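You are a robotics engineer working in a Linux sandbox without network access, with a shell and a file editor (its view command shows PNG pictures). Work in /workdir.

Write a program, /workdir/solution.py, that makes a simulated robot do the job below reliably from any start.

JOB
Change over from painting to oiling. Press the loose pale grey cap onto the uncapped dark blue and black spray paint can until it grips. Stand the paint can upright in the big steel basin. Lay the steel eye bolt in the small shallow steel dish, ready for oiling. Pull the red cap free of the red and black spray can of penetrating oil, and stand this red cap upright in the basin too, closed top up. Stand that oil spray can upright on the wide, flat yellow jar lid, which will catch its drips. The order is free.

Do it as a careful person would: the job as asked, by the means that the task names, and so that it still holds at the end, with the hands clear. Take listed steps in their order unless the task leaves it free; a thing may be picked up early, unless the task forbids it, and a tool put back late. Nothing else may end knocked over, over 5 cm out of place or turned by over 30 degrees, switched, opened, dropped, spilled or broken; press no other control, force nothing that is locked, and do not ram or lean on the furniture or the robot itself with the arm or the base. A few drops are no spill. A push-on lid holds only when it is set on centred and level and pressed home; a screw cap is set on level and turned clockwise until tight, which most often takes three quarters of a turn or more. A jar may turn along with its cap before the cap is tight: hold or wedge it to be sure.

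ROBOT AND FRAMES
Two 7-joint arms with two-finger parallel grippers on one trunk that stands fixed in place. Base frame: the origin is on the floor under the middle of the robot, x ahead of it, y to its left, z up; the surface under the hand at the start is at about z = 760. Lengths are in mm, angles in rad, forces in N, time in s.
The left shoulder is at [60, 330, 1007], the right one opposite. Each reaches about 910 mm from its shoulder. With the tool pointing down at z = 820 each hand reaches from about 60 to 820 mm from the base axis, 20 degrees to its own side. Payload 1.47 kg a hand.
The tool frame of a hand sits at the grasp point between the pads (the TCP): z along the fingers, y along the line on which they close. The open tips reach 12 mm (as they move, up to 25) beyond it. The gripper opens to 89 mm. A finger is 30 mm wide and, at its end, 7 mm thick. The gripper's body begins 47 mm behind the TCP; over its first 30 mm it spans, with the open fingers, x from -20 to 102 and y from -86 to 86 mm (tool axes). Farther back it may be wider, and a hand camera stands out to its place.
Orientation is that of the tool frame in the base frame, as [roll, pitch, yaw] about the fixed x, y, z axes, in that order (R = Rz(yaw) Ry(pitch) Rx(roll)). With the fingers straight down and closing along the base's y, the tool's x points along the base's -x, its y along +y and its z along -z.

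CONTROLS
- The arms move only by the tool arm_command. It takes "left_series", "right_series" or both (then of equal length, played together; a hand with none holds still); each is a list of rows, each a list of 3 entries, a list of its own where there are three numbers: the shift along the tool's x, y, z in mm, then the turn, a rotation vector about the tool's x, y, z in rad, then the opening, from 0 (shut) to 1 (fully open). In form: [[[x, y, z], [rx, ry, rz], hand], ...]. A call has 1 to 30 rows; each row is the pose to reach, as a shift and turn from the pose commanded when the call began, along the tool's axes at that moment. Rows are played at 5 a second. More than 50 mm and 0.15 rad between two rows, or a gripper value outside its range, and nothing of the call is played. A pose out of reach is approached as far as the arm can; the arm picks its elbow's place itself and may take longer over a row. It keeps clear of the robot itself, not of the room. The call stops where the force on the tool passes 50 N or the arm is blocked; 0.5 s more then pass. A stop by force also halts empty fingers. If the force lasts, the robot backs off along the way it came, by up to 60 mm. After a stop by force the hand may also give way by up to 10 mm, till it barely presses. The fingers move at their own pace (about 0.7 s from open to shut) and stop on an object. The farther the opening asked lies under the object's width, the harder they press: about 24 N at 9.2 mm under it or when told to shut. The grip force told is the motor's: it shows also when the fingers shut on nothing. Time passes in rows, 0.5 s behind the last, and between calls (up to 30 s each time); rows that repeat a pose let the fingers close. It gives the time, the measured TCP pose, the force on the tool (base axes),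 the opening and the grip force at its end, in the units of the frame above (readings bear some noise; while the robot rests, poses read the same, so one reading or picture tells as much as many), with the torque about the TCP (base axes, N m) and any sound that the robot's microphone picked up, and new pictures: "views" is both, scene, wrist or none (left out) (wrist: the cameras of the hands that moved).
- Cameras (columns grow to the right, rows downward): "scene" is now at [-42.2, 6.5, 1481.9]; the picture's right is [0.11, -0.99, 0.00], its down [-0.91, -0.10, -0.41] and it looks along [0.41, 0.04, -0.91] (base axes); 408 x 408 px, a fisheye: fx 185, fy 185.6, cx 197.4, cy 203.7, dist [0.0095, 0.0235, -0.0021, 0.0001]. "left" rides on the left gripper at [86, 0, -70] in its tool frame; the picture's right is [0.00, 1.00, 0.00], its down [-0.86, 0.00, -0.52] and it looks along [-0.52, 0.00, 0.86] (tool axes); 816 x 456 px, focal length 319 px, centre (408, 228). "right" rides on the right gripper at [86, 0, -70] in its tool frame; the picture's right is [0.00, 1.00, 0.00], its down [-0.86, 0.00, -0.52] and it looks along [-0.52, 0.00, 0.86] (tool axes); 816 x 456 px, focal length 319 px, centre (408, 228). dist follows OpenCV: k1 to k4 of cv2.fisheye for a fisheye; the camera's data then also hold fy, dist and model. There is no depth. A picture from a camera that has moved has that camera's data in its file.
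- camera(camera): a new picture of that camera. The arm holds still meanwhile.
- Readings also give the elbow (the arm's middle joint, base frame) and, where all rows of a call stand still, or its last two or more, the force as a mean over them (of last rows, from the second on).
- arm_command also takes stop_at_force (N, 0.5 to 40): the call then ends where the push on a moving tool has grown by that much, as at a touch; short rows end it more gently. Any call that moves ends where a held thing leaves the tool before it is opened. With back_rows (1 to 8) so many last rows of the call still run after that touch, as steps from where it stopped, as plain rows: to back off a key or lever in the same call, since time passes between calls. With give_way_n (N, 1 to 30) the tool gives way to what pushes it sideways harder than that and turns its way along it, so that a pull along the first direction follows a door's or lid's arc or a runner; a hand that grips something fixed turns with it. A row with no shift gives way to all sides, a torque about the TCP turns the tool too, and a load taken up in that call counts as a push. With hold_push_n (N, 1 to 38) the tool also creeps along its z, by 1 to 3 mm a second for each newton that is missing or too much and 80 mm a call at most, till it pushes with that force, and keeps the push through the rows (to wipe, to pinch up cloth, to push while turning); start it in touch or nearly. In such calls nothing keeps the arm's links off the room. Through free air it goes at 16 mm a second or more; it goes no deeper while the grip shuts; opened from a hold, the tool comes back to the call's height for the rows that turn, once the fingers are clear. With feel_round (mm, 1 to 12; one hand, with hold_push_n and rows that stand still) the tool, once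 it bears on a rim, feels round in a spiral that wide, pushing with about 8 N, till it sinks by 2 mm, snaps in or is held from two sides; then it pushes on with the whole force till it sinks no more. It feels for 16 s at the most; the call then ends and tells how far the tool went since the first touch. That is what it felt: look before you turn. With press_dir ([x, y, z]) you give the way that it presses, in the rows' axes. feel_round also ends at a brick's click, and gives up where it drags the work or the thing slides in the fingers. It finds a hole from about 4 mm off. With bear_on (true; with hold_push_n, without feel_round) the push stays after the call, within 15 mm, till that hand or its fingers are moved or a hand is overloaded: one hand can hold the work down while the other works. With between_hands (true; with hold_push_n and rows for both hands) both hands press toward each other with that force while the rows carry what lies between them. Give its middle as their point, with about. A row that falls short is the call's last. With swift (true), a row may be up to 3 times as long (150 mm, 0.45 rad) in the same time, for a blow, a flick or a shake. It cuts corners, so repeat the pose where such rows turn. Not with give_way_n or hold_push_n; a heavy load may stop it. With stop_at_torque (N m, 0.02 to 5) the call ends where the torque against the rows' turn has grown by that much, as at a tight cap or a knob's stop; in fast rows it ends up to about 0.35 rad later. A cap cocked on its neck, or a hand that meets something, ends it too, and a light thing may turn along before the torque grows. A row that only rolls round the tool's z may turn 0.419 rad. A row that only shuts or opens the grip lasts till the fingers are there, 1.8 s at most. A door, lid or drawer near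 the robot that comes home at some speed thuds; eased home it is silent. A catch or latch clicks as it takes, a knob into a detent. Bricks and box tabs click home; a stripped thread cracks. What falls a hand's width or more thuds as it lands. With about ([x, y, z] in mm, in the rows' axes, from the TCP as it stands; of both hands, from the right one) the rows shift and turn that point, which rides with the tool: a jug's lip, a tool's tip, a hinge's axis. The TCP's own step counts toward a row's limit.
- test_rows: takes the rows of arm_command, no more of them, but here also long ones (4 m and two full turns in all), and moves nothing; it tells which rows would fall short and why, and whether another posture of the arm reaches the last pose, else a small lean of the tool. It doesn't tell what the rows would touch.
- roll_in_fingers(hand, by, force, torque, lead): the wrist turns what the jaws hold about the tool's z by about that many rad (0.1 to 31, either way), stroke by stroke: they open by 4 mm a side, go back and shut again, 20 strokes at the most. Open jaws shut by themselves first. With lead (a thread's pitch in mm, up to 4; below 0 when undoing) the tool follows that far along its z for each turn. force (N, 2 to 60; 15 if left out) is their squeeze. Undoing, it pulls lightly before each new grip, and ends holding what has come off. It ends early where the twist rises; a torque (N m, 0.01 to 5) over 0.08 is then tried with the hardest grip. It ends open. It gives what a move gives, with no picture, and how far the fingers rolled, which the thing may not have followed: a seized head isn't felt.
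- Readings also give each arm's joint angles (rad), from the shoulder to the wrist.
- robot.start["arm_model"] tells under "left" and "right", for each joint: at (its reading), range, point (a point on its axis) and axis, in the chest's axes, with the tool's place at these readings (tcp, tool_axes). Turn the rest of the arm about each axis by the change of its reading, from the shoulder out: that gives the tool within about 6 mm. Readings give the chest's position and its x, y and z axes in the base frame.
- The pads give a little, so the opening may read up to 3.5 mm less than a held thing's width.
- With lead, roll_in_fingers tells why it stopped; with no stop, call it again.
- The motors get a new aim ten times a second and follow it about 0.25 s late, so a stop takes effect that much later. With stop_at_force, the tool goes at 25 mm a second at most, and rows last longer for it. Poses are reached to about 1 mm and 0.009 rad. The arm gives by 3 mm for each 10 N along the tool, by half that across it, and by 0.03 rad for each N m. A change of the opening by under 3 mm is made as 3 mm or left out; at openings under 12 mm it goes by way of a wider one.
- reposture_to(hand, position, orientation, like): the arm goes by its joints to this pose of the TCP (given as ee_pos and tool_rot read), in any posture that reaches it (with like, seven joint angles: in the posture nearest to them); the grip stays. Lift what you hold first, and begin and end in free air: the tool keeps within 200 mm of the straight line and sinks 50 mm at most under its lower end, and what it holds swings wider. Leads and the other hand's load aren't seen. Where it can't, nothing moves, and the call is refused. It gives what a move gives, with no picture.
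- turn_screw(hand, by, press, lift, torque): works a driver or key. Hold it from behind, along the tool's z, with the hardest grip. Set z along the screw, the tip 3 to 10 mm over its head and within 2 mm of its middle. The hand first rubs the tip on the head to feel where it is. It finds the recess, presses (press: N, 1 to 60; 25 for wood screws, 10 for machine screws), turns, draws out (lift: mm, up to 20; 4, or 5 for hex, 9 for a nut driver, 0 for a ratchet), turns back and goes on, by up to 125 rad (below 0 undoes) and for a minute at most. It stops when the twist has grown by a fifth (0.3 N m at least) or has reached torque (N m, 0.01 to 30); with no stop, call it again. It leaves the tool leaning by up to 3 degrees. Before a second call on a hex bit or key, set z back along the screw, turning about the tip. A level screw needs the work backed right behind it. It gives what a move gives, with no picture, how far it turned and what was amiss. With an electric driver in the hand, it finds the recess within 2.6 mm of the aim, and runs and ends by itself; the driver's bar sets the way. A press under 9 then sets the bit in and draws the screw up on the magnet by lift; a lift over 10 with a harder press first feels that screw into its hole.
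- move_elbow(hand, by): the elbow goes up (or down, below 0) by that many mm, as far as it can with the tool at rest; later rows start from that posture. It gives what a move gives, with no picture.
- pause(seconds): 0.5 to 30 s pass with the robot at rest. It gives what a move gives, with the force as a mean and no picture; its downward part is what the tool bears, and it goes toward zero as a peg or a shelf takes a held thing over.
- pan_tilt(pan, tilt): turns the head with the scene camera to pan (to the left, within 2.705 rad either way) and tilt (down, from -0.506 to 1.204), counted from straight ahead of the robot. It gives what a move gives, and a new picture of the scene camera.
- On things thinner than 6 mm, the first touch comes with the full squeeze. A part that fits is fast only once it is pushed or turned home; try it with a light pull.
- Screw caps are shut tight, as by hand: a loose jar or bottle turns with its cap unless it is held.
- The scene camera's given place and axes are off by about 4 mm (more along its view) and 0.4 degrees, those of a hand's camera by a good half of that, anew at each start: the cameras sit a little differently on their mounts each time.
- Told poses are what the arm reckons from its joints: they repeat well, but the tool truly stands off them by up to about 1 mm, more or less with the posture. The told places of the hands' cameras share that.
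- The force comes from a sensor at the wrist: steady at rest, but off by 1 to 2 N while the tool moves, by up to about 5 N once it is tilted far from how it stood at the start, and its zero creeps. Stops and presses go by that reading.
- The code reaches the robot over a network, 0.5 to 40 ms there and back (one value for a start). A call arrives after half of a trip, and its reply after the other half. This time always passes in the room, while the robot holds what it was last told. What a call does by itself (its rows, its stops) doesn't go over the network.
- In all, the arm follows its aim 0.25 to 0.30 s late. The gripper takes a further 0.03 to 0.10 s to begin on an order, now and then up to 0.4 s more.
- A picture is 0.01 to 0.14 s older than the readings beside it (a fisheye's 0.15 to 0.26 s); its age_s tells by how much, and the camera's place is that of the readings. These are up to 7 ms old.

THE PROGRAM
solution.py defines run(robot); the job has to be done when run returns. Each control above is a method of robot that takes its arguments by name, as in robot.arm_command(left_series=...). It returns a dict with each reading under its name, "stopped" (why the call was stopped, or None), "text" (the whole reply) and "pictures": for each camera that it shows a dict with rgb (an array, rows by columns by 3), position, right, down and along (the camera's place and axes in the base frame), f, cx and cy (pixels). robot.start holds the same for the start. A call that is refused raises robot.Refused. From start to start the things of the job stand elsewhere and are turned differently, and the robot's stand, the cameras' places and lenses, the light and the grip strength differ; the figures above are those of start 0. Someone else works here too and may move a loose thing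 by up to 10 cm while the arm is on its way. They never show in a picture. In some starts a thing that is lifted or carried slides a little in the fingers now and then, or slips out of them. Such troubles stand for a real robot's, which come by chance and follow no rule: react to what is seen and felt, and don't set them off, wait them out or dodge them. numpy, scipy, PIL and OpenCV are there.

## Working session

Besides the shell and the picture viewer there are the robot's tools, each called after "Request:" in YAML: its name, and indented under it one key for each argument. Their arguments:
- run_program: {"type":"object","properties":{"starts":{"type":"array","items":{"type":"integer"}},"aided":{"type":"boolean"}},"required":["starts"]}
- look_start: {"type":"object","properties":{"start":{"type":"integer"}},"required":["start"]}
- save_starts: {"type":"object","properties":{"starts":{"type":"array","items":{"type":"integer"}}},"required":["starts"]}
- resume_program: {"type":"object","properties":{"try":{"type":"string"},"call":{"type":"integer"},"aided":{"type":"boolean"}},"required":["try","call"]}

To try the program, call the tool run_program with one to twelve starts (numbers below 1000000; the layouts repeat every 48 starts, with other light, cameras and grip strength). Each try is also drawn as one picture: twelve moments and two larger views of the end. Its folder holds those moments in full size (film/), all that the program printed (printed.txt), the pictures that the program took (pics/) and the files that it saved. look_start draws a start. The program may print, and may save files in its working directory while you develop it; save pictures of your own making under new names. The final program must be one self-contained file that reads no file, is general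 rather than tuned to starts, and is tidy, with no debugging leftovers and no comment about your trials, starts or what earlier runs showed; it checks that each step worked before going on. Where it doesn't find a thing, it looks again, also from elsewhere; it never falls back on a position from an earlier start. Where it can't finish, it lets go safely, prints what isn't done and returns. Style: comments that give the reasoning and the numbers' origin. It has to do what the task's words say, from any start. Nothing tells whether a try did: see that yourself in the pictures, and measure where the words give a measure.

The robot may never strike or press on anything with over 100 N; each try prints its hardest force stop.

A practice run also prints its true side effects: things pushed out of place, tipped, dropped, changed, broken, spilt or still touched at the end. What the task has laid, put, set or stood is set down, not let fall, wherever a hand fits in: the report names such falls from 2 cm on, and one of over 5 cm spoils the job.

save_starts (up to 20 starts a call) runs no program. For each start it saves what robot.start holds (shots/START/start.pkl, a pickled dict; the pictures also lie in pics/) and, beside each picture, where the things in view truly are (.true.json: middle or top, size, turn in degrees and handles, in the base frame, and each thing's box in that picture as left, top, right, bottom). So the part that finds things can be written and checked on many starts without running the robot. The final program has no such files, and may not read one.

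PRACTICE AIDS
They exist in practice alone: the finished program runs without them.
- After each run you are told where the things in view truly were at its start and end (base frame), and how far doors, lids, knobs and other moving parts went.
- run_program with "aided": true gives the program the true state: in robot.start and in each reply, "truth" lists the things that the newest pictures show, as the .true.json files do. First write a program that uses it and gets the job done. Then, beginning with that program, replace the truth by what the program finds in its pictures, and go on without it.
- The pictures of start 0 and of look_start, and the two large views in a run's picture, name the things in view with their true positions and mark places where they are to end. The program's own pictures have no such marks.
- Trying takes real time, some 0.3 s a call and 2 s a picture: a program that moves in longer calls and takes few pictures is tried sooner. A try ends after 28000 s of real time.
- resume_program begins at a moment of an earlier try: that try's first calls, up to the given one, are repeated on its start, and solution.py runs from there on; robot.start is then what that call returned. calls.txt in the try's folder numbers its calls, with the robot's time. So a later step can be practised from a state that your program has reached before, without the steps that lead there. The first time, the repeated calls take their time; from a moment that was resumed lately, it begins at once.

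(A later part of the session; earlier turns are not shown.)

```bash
        for name in need:
            if name not in seen:
                self.scene.forget(name)
                raise Trouble(f"the {name} is not where it was")
        for name, old in before.items():
            new = self.things.get(name)
            if new is None or new.kind != old.kind or np.linalg.norm(new.middle - old.middle) > 20:
                raise Changed(f"the {name} has moved")

    def survey(self):
        for arm in self.arms:
            self.park(arm)
        for arm in self.arms:
            self.scene.look(arm)
        self.search()

    def search(self):
        for side, x, y, lean in ((0, 620, 150, 40), (1, 620, -150, 40), (0, 400, 100, 15), (1, 400, -100, 15)):
            if not self.scene.missing():
                return
            arm = self.arms[side]
            self.travel(arm, np.array([x, y, BENCH + 340, 0, lean * DEG, 0]))
            self.scene.look(arm)

    # -- taking, carrying and setting down ---------------------------------

    def free_spots(self, name):
        """Bare places for a thing.  Between the job's things there is sure to be bench."""
        hull = ConvexHull(self.scene.ground).equations
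        grid = box(np.arange(250, 800, 30), np.arange(-300, 400, 30), [BENCH])
        grid = grid[(grid[:, :2] @ hull[:, :2].T + hull[:, 2]).max(1) < -45]
        space = clearance(grid[:, None], self.others(name)) - SHAPES[name].radius
        costs = apart(grid, [540, 30]) / 100 + ROOM_COST * np.maximum(0, 50 - space)
        return [Spot(grid[i], 0, costs[i]) for i in np.argsort(costs) if space[i] > GOOD_ROOM]

    def approach(self, arm, name, grasp_for):
        """Brings the open hand round the thing, correcting the grasp by a look from close by."""
        arm.opening = FULL_OPENING
        off = backed(grasp_for(self.things[name]), STAND_OFF)
        high = raised(arm, off)
        if high[2] - off[2] > 50:  # see that nothing has come into the way before going down
            self.travel(arm, high)
            self.look(arm)
            arm.move(off)
        else:
            self.travel(arm, off)
        self.look(arm, need=[name])
        thing = self.things[name]
        grasp = grasp_for(thing)
        if grasp_rooms(arm, grasp[None], grasp_opening(thing), self.others(name))[0] < LEAST_ROOM / 2:
            raise Trouble(f"there is no room for the hand at the {name}")
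        arm.opening = grasp_opening(thing)
        if name == "eye bolt":  # the bench itself gives the height
            arm.move(backed(grasp, 40), shifted(grasp, 8 * UP), within=1.2)
            if not arm.feel(shifted(grasp, -5 * UP), 2.5, 1.5) or arm.pose[2] > grasp[2] + 2.5:
                arm.move(backed(grasp, STAND_OFF))
                raise Trouble("the fingers did not get down beside the bolt")
            arm.move(shifted(arm.pose, 1.0 * UP))
        else:
            arm.move(backed(grasp, STAND_OFF - 25), grasp)

    def close_on(self, arm, name):
        width = held_width(self.things[name])
        arm.set_opening(width - FULL_SQUEEZE)
        if not width - 4.5 < arm.gap < width + 3:
            self.release(arm, self.things[name])
            self.scene.forget(name)
            raise Trouble(f"the fingers missed the {name}")

    def take(self, name, goal):
        """Picks the thing up with a grasp that also suits the goal.  Returns the arm."""
        pick = best_pick(self.arms, self.things[name], goal(), self.others(name))
        if pick is None:
            raise OutOfReach(f"no hand can take the {name} to its place")
        arm = pick.arm
        self.approach(arm, name, lambda thing: unwound(arm, grasps(thing)[pick.group][pick.index]))
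        empty = arm.read("contact_force")[2]
        self.close_on(arm, name)
        arm.load = self.scene.lift(name, arm)
        arm.move(shifted(arm.pose, CARRY_MARGIN * UP))
        # A can weighs 3 to 4 N and a cap next to nothing: this shows whether the cap holds.
        if arm.load.kind.startswith("capped") and empty - arm.read("contact_force")[2] < 1.4:
            self.cap_grips &= name != "paint can"
            self.scene.part(name, arm)
            raise Trouble(f"the {CAP_OF[name]} came off by itself")
        return arm

    def bring(self, arm, goal, target=None, short=0.0):
        """Carries the load to just over its goal, looking on the way.  Returns the final pose.

        With short, the hand stops that far before the goal, where its load does not hide it.
        """
        for _ in range(12):
            end, cost = best_placement(arm, arm.load, goal(), self.others(), arm.pose)
            if not np.isfinite(cost):
                raise OutOfReach(f"there is no place for the {arm.load.kind}")
            stop = shifted(end, -short * level(end[5]))
            stop[2] += max(0, lift_needed(placed(arm.points(), end), self.others(), CARRY_MARGIN))
            if apart(arm.pose, stop) < 15 and abs(arm.pose[3:] - stop[3:]).max() < 0.15 \
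                    and (target is None or target in self.scene.seen):
                return end
            path = carry_path(arm, stop, self.others())
            leg = np.cumsum(apart(path[1:], path[:-1])) < 200  # look again after this much way
            arm.move(*path[np.r_[True, leg]])
            self.scene.look(arm)
            if target and target not in self.things:
                raise Trouble(f"the {target} is not where it was")
        raise Trouble(f"the place for the {arm.load.kind} could not be made out")

    def lower(self, arm, end, force=2.0):
        """Goes over the end pose and down until the load touches.  Returns how far above it that was."""
        over = np.r_[end[:2], arm.pose[2], end[3:]]
        arm.move(over, within=1.0)
        arm.feel(shifted(end, min(CARRY_MARGIN, over[2] - end[2]) * UP), 2 * force, 5.0) \
            or arm.feel(shifted(end, -15 * UP), force)
        return arm.pose[2] - end[2]

    def release(self, arm, thing):
        arm.load = None
        arm.set_opening(grasp_opening(thing))
        arm.move(backed(arm.pose, STAND_OFF))

    def set_down(self, arm, end):
        above = self.lower(arm, end)
        if not -14 < above < 22:
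            arm.move(shifted(arm.pose, CARRY_MARGIN * UP))
            raise Trouble(f"the {arm.load.kind} did not come to rest at the height it should")
        thing = arm.load.out_of_tool(np.r_[arm.pose[:2], end[2], arm.pose[3:]])
        name = self.scene.put(thing)
        self.release(arm, thing)
        self.look(arm, need=[name])

    def transfer(self, name, goal, target=None):
        arm = self.take(name, goal)
        self.set_down(arm, self.bring(arm, goal, target))

    def bring_nearer(self, name):
        """Moves a thing to the middle of the bench, where both hands can get at it."""
        spots = [spot for spot in self.free_spots(name) if apart(spot.foot, self.things[name].foot) > 50]
        self.transfer(name, lambda: spots[:8])

    # -- the parts of the job ----------------------------------------------

    def basin_spots(self, name):
        basin = self.things["basin"]
        floor = basin.at(basin.shape.walls[0][1])
        feet = floor + BASIN_SPREAD * level(np.arange(12) * 30 * DEG)
        if name == "paint can" and self.in_basin("red cap"):
            return [Spot(floor + BASIN_SPREAD * level(bearing(floor - self.things["red cap"].foot)))]
        # The cap takes the side away from the paint can, which then has the shorter way in.
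        rival = self.things.get("paint can" if name == "red cap" else "red cap", basin)
        return [Spot(foot, 0, -apart(foot, rival.foot) / 40) for foot in feet]

    def uncap_oil_can(self):
        can = self.things["oil can"]
        plan = plan_uncapping(self.left, self.right, can, self.others("oil can"))
        if plan is None:
            return self.make_room_for_uncapping()
        left, right = self.arms
        heading = plan.hold[5]
        off = backed(plan.hold, STAND_OFF + 25)
        high = np.r_[off[:2], left.home[2], off[3:]]
        self.park(right)
        self.park(left)
        left.reposture(high, wrist_up=True)
        try:
            self.look(left)
            left.move(off)
            self.look(left, need=["oil can"])
            hold = hold_pose(self.things["oil can"], heading)
            left.move(backed(hold, 70), hold)
            left.set_opening(held_width(can) - FULL_SQUEEZE)
            if left.gap < held_width(can) - 4.5:
                raise Trouble("the fingers missed the oil can")
            self.pull_cap(plan.pull)
        finally:
            if abs(left.pose[2] - off[2]) < 40:
                left.set_opening(FULL_OPENING)
            left.move(np.r_[off[:2], max(off[2], left.pose[2]), off[3:]], high)
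            left.reposture(left.home)
            left.parked = True
        self.set_down(right, self.bring(right, lambda: self.basin_spots("red cap"), "basin"))

    def pull_cap(self, pull):
        left, right = self.arms
        off = backed(pull, STAND_OFF)
        right.move(raised(right, off), off)
        try:
            self.look(right)
            can = self.things["oil can"]
            pull[:3] = can.at(can.shape.grip)
            # The holding fingers have centred the can between them.
            across = rotation(left.pose)[:, 1]
            pull[:3] += across * (across @ (left.measured()[:3] - pull[:3]))
            right.move(backed(pull, STAND_OFF - 25), pull, within=1.2)
            right.set_opening(held_width(can) - FULL_SQUEEZE)
            outcome = right.play(between([pull, shifted(pull, 14 * UP)], 2.0))
            strain = abs(right.read("contact_force")[2])
            if outcome.stopped or strain > 5 or right.gap < held_width(can) - 4.5:
                raise Trouble("the red cap did not come free")
        except Trouble:
            right.set_opening(FULL_OPENING)
            right.move(off)
            raise
        right.load = self.scene.lift("oil can", right, pull)
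        self.scene.part("oil can", right)
        right.move(shifted(pull, PULL * UP))

    def make_room_for_uncapping(self):
        for spot in self.free_spots("oil can")[:25]:
            moved = Thing("capped oil can", spot.foot)
            if plan_uncapping(self.left, self.right, moved, self.others("oil can")) \
                    and apart(spot.foot, self.things["oil can"].foot) > 20:
                return self.transfer("oil can", lambda: [spot])
        raise Trouble("there is no room to hold the oil can from the side")

    def cap_paint_can(self):
        def seat():
            return [Spot(self.things["paint can"].at(SEAT))]

        try:
            arm = self.take("grey cap", seat)
        except OutOfReach:
            return self.bring_nearer("paint can")
        end = self.bring(arm, seat, "paint can", short=70)
        above = self.lower(arm, end)
        if above < -6:
            arm.move(shifted(end, 50 * UP))
            self.scene.forget("paint can")
            raise Trouble("the cap did not meet the paint can")
        touch = arm.pose
        for depth in np.arange(3, 14, 1.0):
            outcome = arm.play(shifted(touch, -depth * UP)[None])
            print("   press", depth, above, arm.read("contact_force"), arm.measured()[:3] - touch[:3], "snap" in outcome.text)
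            if "snap" in outcome.text or outcome.stopped or arm.read("contact_force")[2] > 24:
                break
        self.cap_grips = "snap" in outcome.text
        arm.play(np.r_[touch[:2], arm.measured()[2], touch[3:]][None])
        self.things["paint can"] = Thing("capped paint can", self.things["paint can"].foot)
        self.release(arm, arm.load)
        self.look(arm, need=["paint can"])

    def stand_in_basin(self, name):
        try:
            self.transfer(name, lambda: self.basin_spots(name), "basin")
        except OutOfReach:
            if any(arm.load for arm in self.arms):
                raise
            self.bring_nearer(name)

    def stand_on_lid(self):
        lid = lambda: [Spot(self.things["yellow lid"].at(SHAPES["yellow lid"].length))]
        self.transfer("oil can", lid, "yellow lid")

    def lay_in_dish(self):
        floor = lambda: [Spot(self.things["dish"].at(SHAPES["dish"].walls[0][1] + BOLT_RADIUS))]
        self.transfer("eye bolt", floor, "dish")

    # -- what is done ------------------------------------------------------

    def within(self, name, vessel, distance):
        thing, vessel = self.things.get(name), self.things.get(vessel)
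        return bool(thing and vessel) and apart(thing.middle, vessel.foot) < distance

    def in_basin(self, name):
        return self.within(name, "basin", 54) and self.things[name].upright

    def kind(self, name):
        return self.things[name].kind if name in self.things else None

    def parts(self):
        """The parts of the job in the order they are done: (words, done, things needed, action)."""
        return [
            ("pull the red cap off the oil can", "red cap" in self.things,
             ["oil can", "basin"], self.uncap_oil_can),
            ("stand the red cap in the basin", self.in_basin("red cap"),
             ["red cap", "basin"], lambda: self.stand_in_basin("red cap")),
            ("stand the oil can on the yellow lid",
             self.kind("oil can") == "oil can" and self.within("oil can", "yellow lid", 18),
             ["oil can", "red cap", "yellow lid"], self.stand_on_lid),
            ("press the grey cap onto the paint can", self.kind("paint can") == "capped paint can",
             ["grey cap", "paint can"], self.cap_paint_can),
            ("stand the paint can in the basin", self.in_basin("paint can"),
             ["paint can", "basin"], lambda: self.stand_in_basin("paint can")),
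            ("lay the eye bolt in the dish", self.within("eye bolt", "dish", 45),
             ["eye bolt", "dish"], self.lay_in_dish),
        ]

    def recover(self, trouble):
        """Leaves both hands empty and clear."""
        for arm in self.arms:
            if isinstance(trouble, Dropped) and arm.opening < FULL_OPENING and not arm.load:
                arm.set_opening(FULL_OPENING)
                arm.call("pause", seconds=2)
            if arm.load:
                spots = self.free_spots(arm.load.kind)[:10]
                self.set_down(arm, self.bring(arm, lambda: spots))

    def work(self):
        failures = Counter()
        self.survey()
        for _ in range(40):
            if self.scene.missing():
                self.survey()
            todo = [(words, action) for words, done, needed, action in self.parts()
                    if not done and failures[words] < TRIES and all(name in self.things for name in needed)]
            if not todo:
                break
            words, action = todo[0]
            print(f"Next: {words}")
            try:
                action()
            except Trouble as trouble:
                print(f"  {trouble}")
                failures[words] += not isinstance(trouble, Changed)
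                self.recover(trouble)
        self.survey()
        return [words for words, done, _, _ in self.parts() if not done]


class OutOfReach(Trouble):
    """No grasp or place was found."""


def run(robot):
    undone = Job(robot).work()
    print("Not done: " + "; ".join(undone) if undone else "The job is done.")
E
cat > /workdir/dev/truth_scene.py <<'E'
import pickle, time
np.set_printoptions(precision=1, suppress=True, linewidth=160)
NAMES = {'spray can': 'paint can', 'penetrating oil can': 'oil can', 'eye bolt': 'eye bolt', 'steel basin': 'basin', 'steel parts dish': 'dish', 'yellow jar lid': 'yellow lid'}
def true_things(truth):
    out = {}
    for t in truth or []:
        n = NAMES.get(t['name'])
        if t['name'] == 'lid': n = 'grey cap' if abs(min(t['size']) - 51) < 2.5 else 'red cap'
        if n: out[n] = t
    return out

class Scene:
    def __init__(self, robot, arms):
        self.robot, self.arms = robot, arms
        self.things = {}; self.seen = set(); self.ground = []; self.n = 0; self.raw = {}; self.held = set()
        self.take_in(robot.start)
        self.ground = [t.foot[:2] for t in self.things.values()] + [[500,-50]]
    def take_in(self, reply):
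        T = true_things(reply.get('truth')); self.raw.update(T); self.seen = set()
        held = {a.load.kind.replace('capped ', '') for a in self.arms if a.load}
        for a in self.arms:
            if a.load and a.load.kind.startswith('capped'): held.add(CAP_OF[a.load.kind[7:]])
        for n, t in T.items():
            c = np.array(t['centre'], float)
            if n in held:
                for a in self.arms:
                    if a.load and a.load.kind.replace('capped ', '') == n:
                        ref = a.load.at(26.5) if n == 'eye bolt' else a.load.at(SHAPES[n].length / 2)
                        d = (c - a.measured()[:3]) @ rotation(a.measured()) - ref
                        if abs(d).max() > 2.5 or (t.get('tilt', 0) > 1): print('      in hand', n, 'off by', d, 'tilt', t.get('tilt'))
                        if abs(d).max() > 1.5: a.load.foot += d
                continue
            if n == 'eye bolt':
                ax = level(t['yaw'] * DEG); th = Thing(n, c - 26.5 * ax, ax)
            else:
                if t.get('tilt', 0) > 10: print('TILTED', n, t); raise SystemExit
                th = Thing(n, c - UP * SHAPES[n].length / 2)
            if n in self.things and apart(self.things[n].foot, th.foot) > 15: print('      MOVED', n, self.things[n].foot, th.foot, 't', self.arms[0].readings['time_s'], [a.pose[:3] for a in self.arms])
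            self.things[n] = th; self.seen.add(n)
        for can, cap in CAP_OF.items():
            if can in self.things and cap in self.things and self.things[cap].foot[2] > 860 and apart(self.things[can].foot, self.things[cap].foot) < 15:
                self.things[can] = Thing('capped ' + can, self.things[can].foot); del self.things[cap]
            elif can in self.things and cap not in self.things and cap not in held and cap in self.raw and self.raw[cap]['centre'][2] > 880 and can not in held:
                self.things[can] = Thing('capped ' + can, self.things[can].foot)
    def look(self, arm):
        reply = arm.call('camera', camera=arm.side); self.take_in(reply); self.n += 1
        P = dict(reply['pictures'][arm.side]); rgb = P.pop('rgb')
        cv2.imwrite(f'v{self.n:03d}.png', rgb[..., ::-1])
        pickle.dump({'cam': P, 'side': arm.side, 'truth': true_things(reply.get('truth')), 'raw': dict(self.raw),
                     'poses': {a.side: a.measured() for a in self.arms}, 'gaps': {a.side: a.gap for a in self.arms},
                     'joints': {a.side: a.read('joint angles') for a in self.arms},
                     'loads': {a.side: a.load and (a.load.kind, a.load.foot, a.load.axis) for a in self.arms},
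                     'things': {n: (t.kind, t.foot, t.axis) for n, t in self.things.items()}}, open(f'v{self.n:03d}.pkl', 'wb'))
        print('      look', self.n, arm.side, 't', arm.readings['time_s'], arm.pose[:3], arm.pose[3:] / DEG, 'q', arm.read('joint angles'), 'gap', arm.gap, arm.read('grip_force'))
        return self.seen
    def missing(self):
        need = ['paint can', 'oil can', 'eye bolt', 'basin', 'dish', 'yellow lid'] + [cap for can, cap in CAP_OF.items() if can in self.things and self.things[can].kind == can]
        return [n for n in need if n not in self.things]
    def forget(self, name): self.things.pop(name, None)
    def lift(self, name, arm, pose=None): return self.things.pop(name).into_tool(arm.measured() if pose is None else pose)
    def put(self, thing):
        name = thing.kind.replace('capped ', ''); self.things[name] = thing; return name
    def part(self, name, arm):
        can = arm.load; cap = CAP_OF[name]
        foot = can.out_of_tool(arm.pose).foot; foot[2] = BENCH
        self.things[name] = Thing(name, foot)
        arm.load = Thing(cap, can.at(can.shape.length - SHAPES[cap].length), can.axis)


E
cd /workdir; cat src/1_things.py src/2_arm.py dev/truth_scene.py src/4_plan.py src/5_job.py > solution.py
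cat > dev/fake.py <<'E'
"""Kinematic stand-in for quick checks of the planner"""
import sys,time; sys.path.insert(0,'/workdir/dev'); sys.path.insert(0,'/workdir')
import importlib.util, numpy as np, json
from tr import *
spec=importlib.util.spec_from_file_location('sol','/workdir/solution.py'); S=importlib.util.module_from_spec(spec); spec.loader.exec_module(S)
class R:
    class Refused(Exception): pass
    def __init__(s,n):
        s.start=start(n); th=[]
        for c in ('scene','left','right'): th+=json.load(open(f'/workdir/shots/{n}/pics/000_{c}.true.json'))['things']
        if not any(t['name']=='lid' and t['size'][2]==51 for t in th):
            b=[t for t in th if t['name']=='steel basin'][0]['centre']; th.append({'name':'lid','centre':[b[0]-70,b[1]+230,786],'size':[66,66,51]})
        s.start['truth']=th
if __name__=='__main__':
  for n in map(int,sys.argv[1:]):
    j=S.Job(R(n)); T=j.things; t0=time.time(); D=S.DEG
    def show(name,spots):
        p=S.best_pick(j.arms,T[name],spots,j.others(name))
        if not p: return name+':NONE'
        g=S.unwound(p.arm,S.grasps(T[name])[p.group][p.index])
        return f"{name[:4]}:{p.arm.side[0]} l{g[4]/D:.0f} t{g[3]/D:.0f} h{g[5]/D:.0f} c{p.cost:.1f}"
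    out=[]
    p=S.plan_uncapping(j.left,j.right,T['oil can'],j.others('oil can'))
    if p: out.append(f'inplace h{p.hold[5]/D:.0f} p{p.pull[5]/D:.0f} l{p.pull[4]/D:.0f}')
    else:
        for k,sp in enumerate(j.free_spots('oil can')[:25]):
            p=S.plan_uncapping(j.left,j.right,S.Thing('capped oil can',sp.foot),j.others('oil can'))
            if p: out.append(f'spot{k} {sp.foot[:2]} h{p.hold[5]/D:.0f} p{p.pull[5]/D:.0f} '+show('oil can',[sp])); T['oil can']=S.Thing('oil can',sp.foot); break
        else: out.append('NOSPOT')
    T['oil can']=S.Thing('oil can',T['oil can'].foot)
    out.append(show('oil can',[S.Spot(T['yellow lid'].at(16))])); T['oil can']=S.Thing('oil can',T['yellow lid'].at(16))
    out.append(show('grey cap',[S.Spot(T['paint can'].at(147))])); del T['grey cap']; T['paint can']=S.Thing('capped paint can',T['paint can'].foot)
    out.append(show('paint can',j.basin_spots('paint can')[:3])); del T['paint can']
    out.append(show('eye bolt',[S.Spot(T['dish'].at(7))]))
    print(n,' | '.join(out),f'{time.time()-t0:.1f}s')
E
python3 dev/fake.py $(seq 0 47)
```

```text
0 inplace h-85 p75 l30 | oil :l l20 t0 h-15 c2.1 | grey:r l20 t0 h30 c3.2 | pain:r l20 t0 h30 c1.9 | eye bolt:NONE 2.3s
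1 inplace h-95 p85 l10 | oil :l l20 t0 h-30 c2.7 | grey:r l20 t0 h30 c3.2 | pain:l l20 t0 h-30 c1.5 | eye bolt:NONE 2.1s
2 inplace h-75 p65 l30 | oil :l l20 t0 h-45 c3.3 | grey:l l20 t0 h-30 c2.9 | pain:l l20 t0 h-30 c1.2 | eye bolt:NONE 2.1s
3 inplace h-95 p85 l30 | oil :l l20 t0 h-30 c2.8 | grey:r l20 t0 h30 c2.9 | pain:r l20 t0 h15 c1.0 | eye bolt:NONE 2.0s
4 inplace h-85 p95 l30 | oil :l l20 t0 h-30 c3.1 | grey:l l30 t0 h-45 c5.0 | pain:l l30 t0 h-15 c3.5 | eye bolt:NONE 2.1s
5 inplace h-85 p95 l30 | oil :l l20 t0 h-30 c2.7 | grey:r l20 t0 h30 c2.9 | pain:r l20 t0 h15 c0.9 | eye bolt:NONE 1.7s
6 spot0 [550.  90.] h-95 p85 oil :l l20 t0 h-15 c2.9 | oil :l l20 t0 h-30 c2.8 | grey:r l20 t0 h30 c2.5 | pain:r l20 t0 h30 c1.7 | eye bolt:NONE 2.3s
7 inplace h-85 p55 l30 | oil :l l20 t0 h-15 c2.3 | grey:r l20 t0 h30 c3.4 | pain:r l20 t0 h15 c1.3 | eye bolt:NONE 1.7s
8 spot0 [580. 150.] h-95 p85 oil :l l20 t0 h-15 c3.3 | oil :l l20 t0 h-15 c2.0 | grey:r l20 t0 h30 c3.2 | pain:r l20 t0 h15 c1.0 | eye bolt:NONE 2.2s
9 inplace h-85 p75 l30 | oil :l l20 t0 h-30 c2.8 | grey:r l20 t0 h30 c2.5 | pain:r l20 t0 h15 c1.1 | eye bolt:NONE 1.7s
10 inplace h-85 p55 l30 | oil :l l20 t0 h-15 c2.2 | grey:r l20 t0 h30 c2.9 | pain:r l20 t0 h30 c1.5 | eye bolt:NONE 1.6s
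11 inplace h-85 p55 l30 | oil :l l20 t0 h-15 c2.6 | grey:r l20 t0 h30 c3.3 | pain:r l20 t0 h15 c1.1 | eye bolt:NONE 1.4s
12 inplace h-95 p85 l20 | oil :l l20 t0 h-15 c2.2 | grey:r l20 t0 h30 c3.1 | pain:l l20 t0 h-30 c1.7 | eye bolt:NONE 2.0s
13 inplace h-75 p65 l30 | oil :l l20 t0 h-75 c3.7 | grey:r l20 t0 h30 c2.8 | pain:r l20 t0 h30 c1.8 | eye bolt:NONE 2.0s
14 inplace h-95 p85 l20 | oil :l l20 t0 h-30 c2.7 | grey:r l20 t0 h30 c3.6 | pain:r l20 t0 h30 c1.9 | eye bolt:NONE 1.9s
15 inplace h-85 p75 l30 | oil :l l20 t0 h-30 c2.9 | grey:r l20 t0 h30 c3.0 | pain:r l20 t0 h15 c1.2 | eye bolt:NONE 1.7s
16 inplace h-95 p85 l20 | oil :l l20 t0 h-30 c2.9 | grey:r l20 t0 h30 c3.3 | pain:r l20 t0 h15 c1.3 | eye bolt:NONE 1.8s
17 inplace h-75 p105 l30 | oil :l l20 t0 h-30 c2.7 | grey:r l20 t0 h30 c2.8 | pain:r l20 t0 h15 c0.8 | eye bolt:NONE 1.6s
18 spot0 [580. 180.] h-105 p75 oil :l l30 t0 h-15 c4.8 | oil :l l20 t0 h-15 c2.0 | grey:r l20 t0 h30 c2.6 | pain:r l20 t0 h30 c2.0 | eye bolt:NONE 2.3s
19 spot2 [550. 180.] h-105 p75 oil :l l20 t0 h-15 c3.9 | oil :l l20 t0 h-15 c1.9 | grey:r l20 t0 h30 c3.0 | pain:r l20 t0 h30 c2.3 | eye bolt:NONE 2.6s
20 spot0 [640.  90.] h-85 p95 oil :l l40 t0 h-15 c5.8 | oil :l l10 t0 h-15 c3.1 | grey:r l20 t0 h60 c3.0 | pain:r l20 t0 h45 c2.1 | eye bolt:NONE 2.3s
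21 NOSPOT | oil :l l20 t0 h-15 c2.3 | grey:l l20 t0 h-30 c3.1 | pain:r l20 t0 h45 c2.6 | eye bolt:NONE 2.5s
22 inplace h-95 p45 l30 | oil :l l20 t0 h-15 c1.8 | grey:l l20 t0 h-30 c3.4 | pain:l l20 t0 h-15 c2.2 | eye bolt:NONE 1.8s
23 spot0 [550.  60.] h-105 p75 oil :l l20 t0 h-15 c2.9 | oil :l l20 t0 h-30 c2.9 | grey:r l20 t0 h15 c3.4 | pain:r l20 t0 h30 c0.5 | eye bolt:NONE 2.3s
24 inplace h-85 p75 l30 | oil :l l20 t0 h-30 c2.9 | grey:r l20 t0 h30 c3.3 | pain:r l20 t0 h15 c1.1 | eye bolt:NONE 1.7s
25 inplace h-85 p75 l30 | oil :l l20 t0 h-15 c2.0 | grey:l l20 t0 h-45 c3.3 | pain:l l20 t0 h-30 c1.1 | eye bolt:NONE 1.7s
26 spot0 [640. 180.] h-95 p85 oil :l l20 t0 h-15 c2.9 | oil :l l20 t0 h-15 c2.0 | grey:r l20 t0 h30 c2.8 | pain:l l20 t0 h-30 c1.7 | eye bolt:NONE 2.3s
27 spot0 [610. 120.] h-105 p75 oil :l l20 t0 h-15 c3.0 | oil :l l20 t0 h-15 c2.6 | grey:l l20 t0 h-30 c3.1 | pain:r l30 t0 h30 c2.5 | eye bolt:NONE 2.7s
28 inplace h-95 p85 l20 | oil :l l20 t0 h-30 c2.6 | grey:r l20 t0 h30 c3.1 | pain:r l20 t0 h15 c1.5 | eye bolt:NONE 1.8s
29 spot0 [550. 120.] h-105 p75 oil :l l30 t0 h-15 c4.4 | oil :l l20 t0 h-30 c2.9 | grey:l l20 t0 h-30 c2.7 | pain:r l20 t0 h30 c1.0 | eye bolt:NONE 2.1s
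30 inplace h-95 p65 l30 | oil :l l20 t0 h-15 c2.0 | grey:r l20 t0 h45 c2.6 | pain:l l20 t0 h-30 c1.1 | eye bolt:NONE 1.6s
31 inplace h-85 p55 l30 | oil :l l20 t0 h-15 c2.3 | grey:r l20 t0 h45 c3.3 | pain:r l20 t0 h45 c2.0 | eye bolt:NONE 1.9s
32 inplace h-95 p85 l10 | oil :l l20 t0 h-30 c2.4 | grey:l l20 t0 h-60 c2.6 | pain:l l20 t0 h-60 c0.9 | eye bolt:NONE 1.8s
33 inplace h-85 p55 l30 | oil :l l20 t0 h-15 c2.4 | grey:r l20 t0 h30 c3.3 | pain:r l20 t0 h30 c1.6 | eye bolt:NONE 1.9s
34 spot0 [580. 240.] h-105 p75 oil :l l20 t0 h-15 c4.5 | oil :l l20 t0 h-15 c2.0 | grey:l l20 t0 h-30 c2.6 | pain:r l20 t0 h30 c0.9 | eye bolt:NONE 1.7s
35 inplace h-95 p85 l30 | oil :l l20 t0 h-15 c2.0 | grey:l l20 t0 h-45 c2.9 | pain:l l20 t0 h-30 c1.4 | eye bolt:NONE 1.9s
36 spot0 [640. 150.] h-95 p85 oil :l l20 t0 h-15 c3.4 | oil :l l20 t0 h-15 c1.9 | grey:r l20 t0 h30 c2.9 | pain:r l20 t0 h30 c1.9 | eye bolt:NONE 2.4s
37 inplace h-85 p55 l30 | oil :l l20 t0 h-30 c2.7 | grey:r l20 t0 h30 c2.9 | pain:r l20 t0 h30 c1.7 | eye bolt:NONE 1.8s
38 NOSPOT | oil :l l30 t0 h-15 c3.1 | grey:r l20 t0 h30 c3.1 | pain:r l20 t0 h45 c2.7 | eye bolt:NONE 2.1s
39 inplace h-95 p85 l30 | oil :l l20 t0 h-45 c3.3 | grey:r l20 t0 h30 c2.9 | pain:r l20 t0 h30 c1.4 | eye bolt:NONE 1.9s
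40 inplace h-85 p95 l30 | oil :l l20 t0 h-15 c2.5 | grey:r l20 t0 h45 c2.8 | pain:r l20 t0 h30 c1.2 | eye bolt:NONE 1.8s
41 spot17 [520. 150.] h-75 p105 oil :l l20 t0 h-15 c5.7 | oil :l l20 t0 h-15 c1.7 | grey:l l20 t0 h-45 c3.5 | pain:r l20 t0 h45 c2.8 | eye bolt:NONE 2.7s
42 spot2 [610. 150.] h-105 p75 oil :l l20 t0 h-15 c3.6 | oil :l l20 t0 h-15 c2.1 | grey:r l20 t0 h30 c2.6 | pain:r l20 t0 h30 c1.9 | eye bolt:NONE 2.2s
43 inplace h-95 p85 l30 | oil :l l20 t0 h-45 c2.8 | grey:r l20 t0 h30 c2.8 | pain:r l20 t0 h30 c1.7 | eye bolt:NONE 1.9s
44 inplace h-85 p55 l30 | oil :l l20 t0 h-15 c2.3 | grey:r l20 t0 h30 c2.9 | pain:l l20 t0 h-15 c2.2 | eye bolt:NONE 1.9s
45 inplace h-75 p105 l10 | oil :l l20 t0 h-30 c2.6 | grey:r l20 t0 h30 c3.2 | pain:r l20 t0 h15 c1.1 | eye bolt:NONE 1.7s
46 inplace h-95 p85 l20 | oil :l l20 t0 h-15 c1.9 | grey:r l20 t0 h30 c2.7 | pain:r l20 t0 h30 c1.9 | eye bolt:NONE 1.8s
47 spot0 [640. 120.] h-95 p85 oil :r l20 t0 h30 c3.0 | oil :l l20 t0 h-30 c2.4 | grey:l l20 t0 h-45 c2.6 | pain:r l20 t0 h30 c1.5 | eye bolt:NONE 2.2s
```

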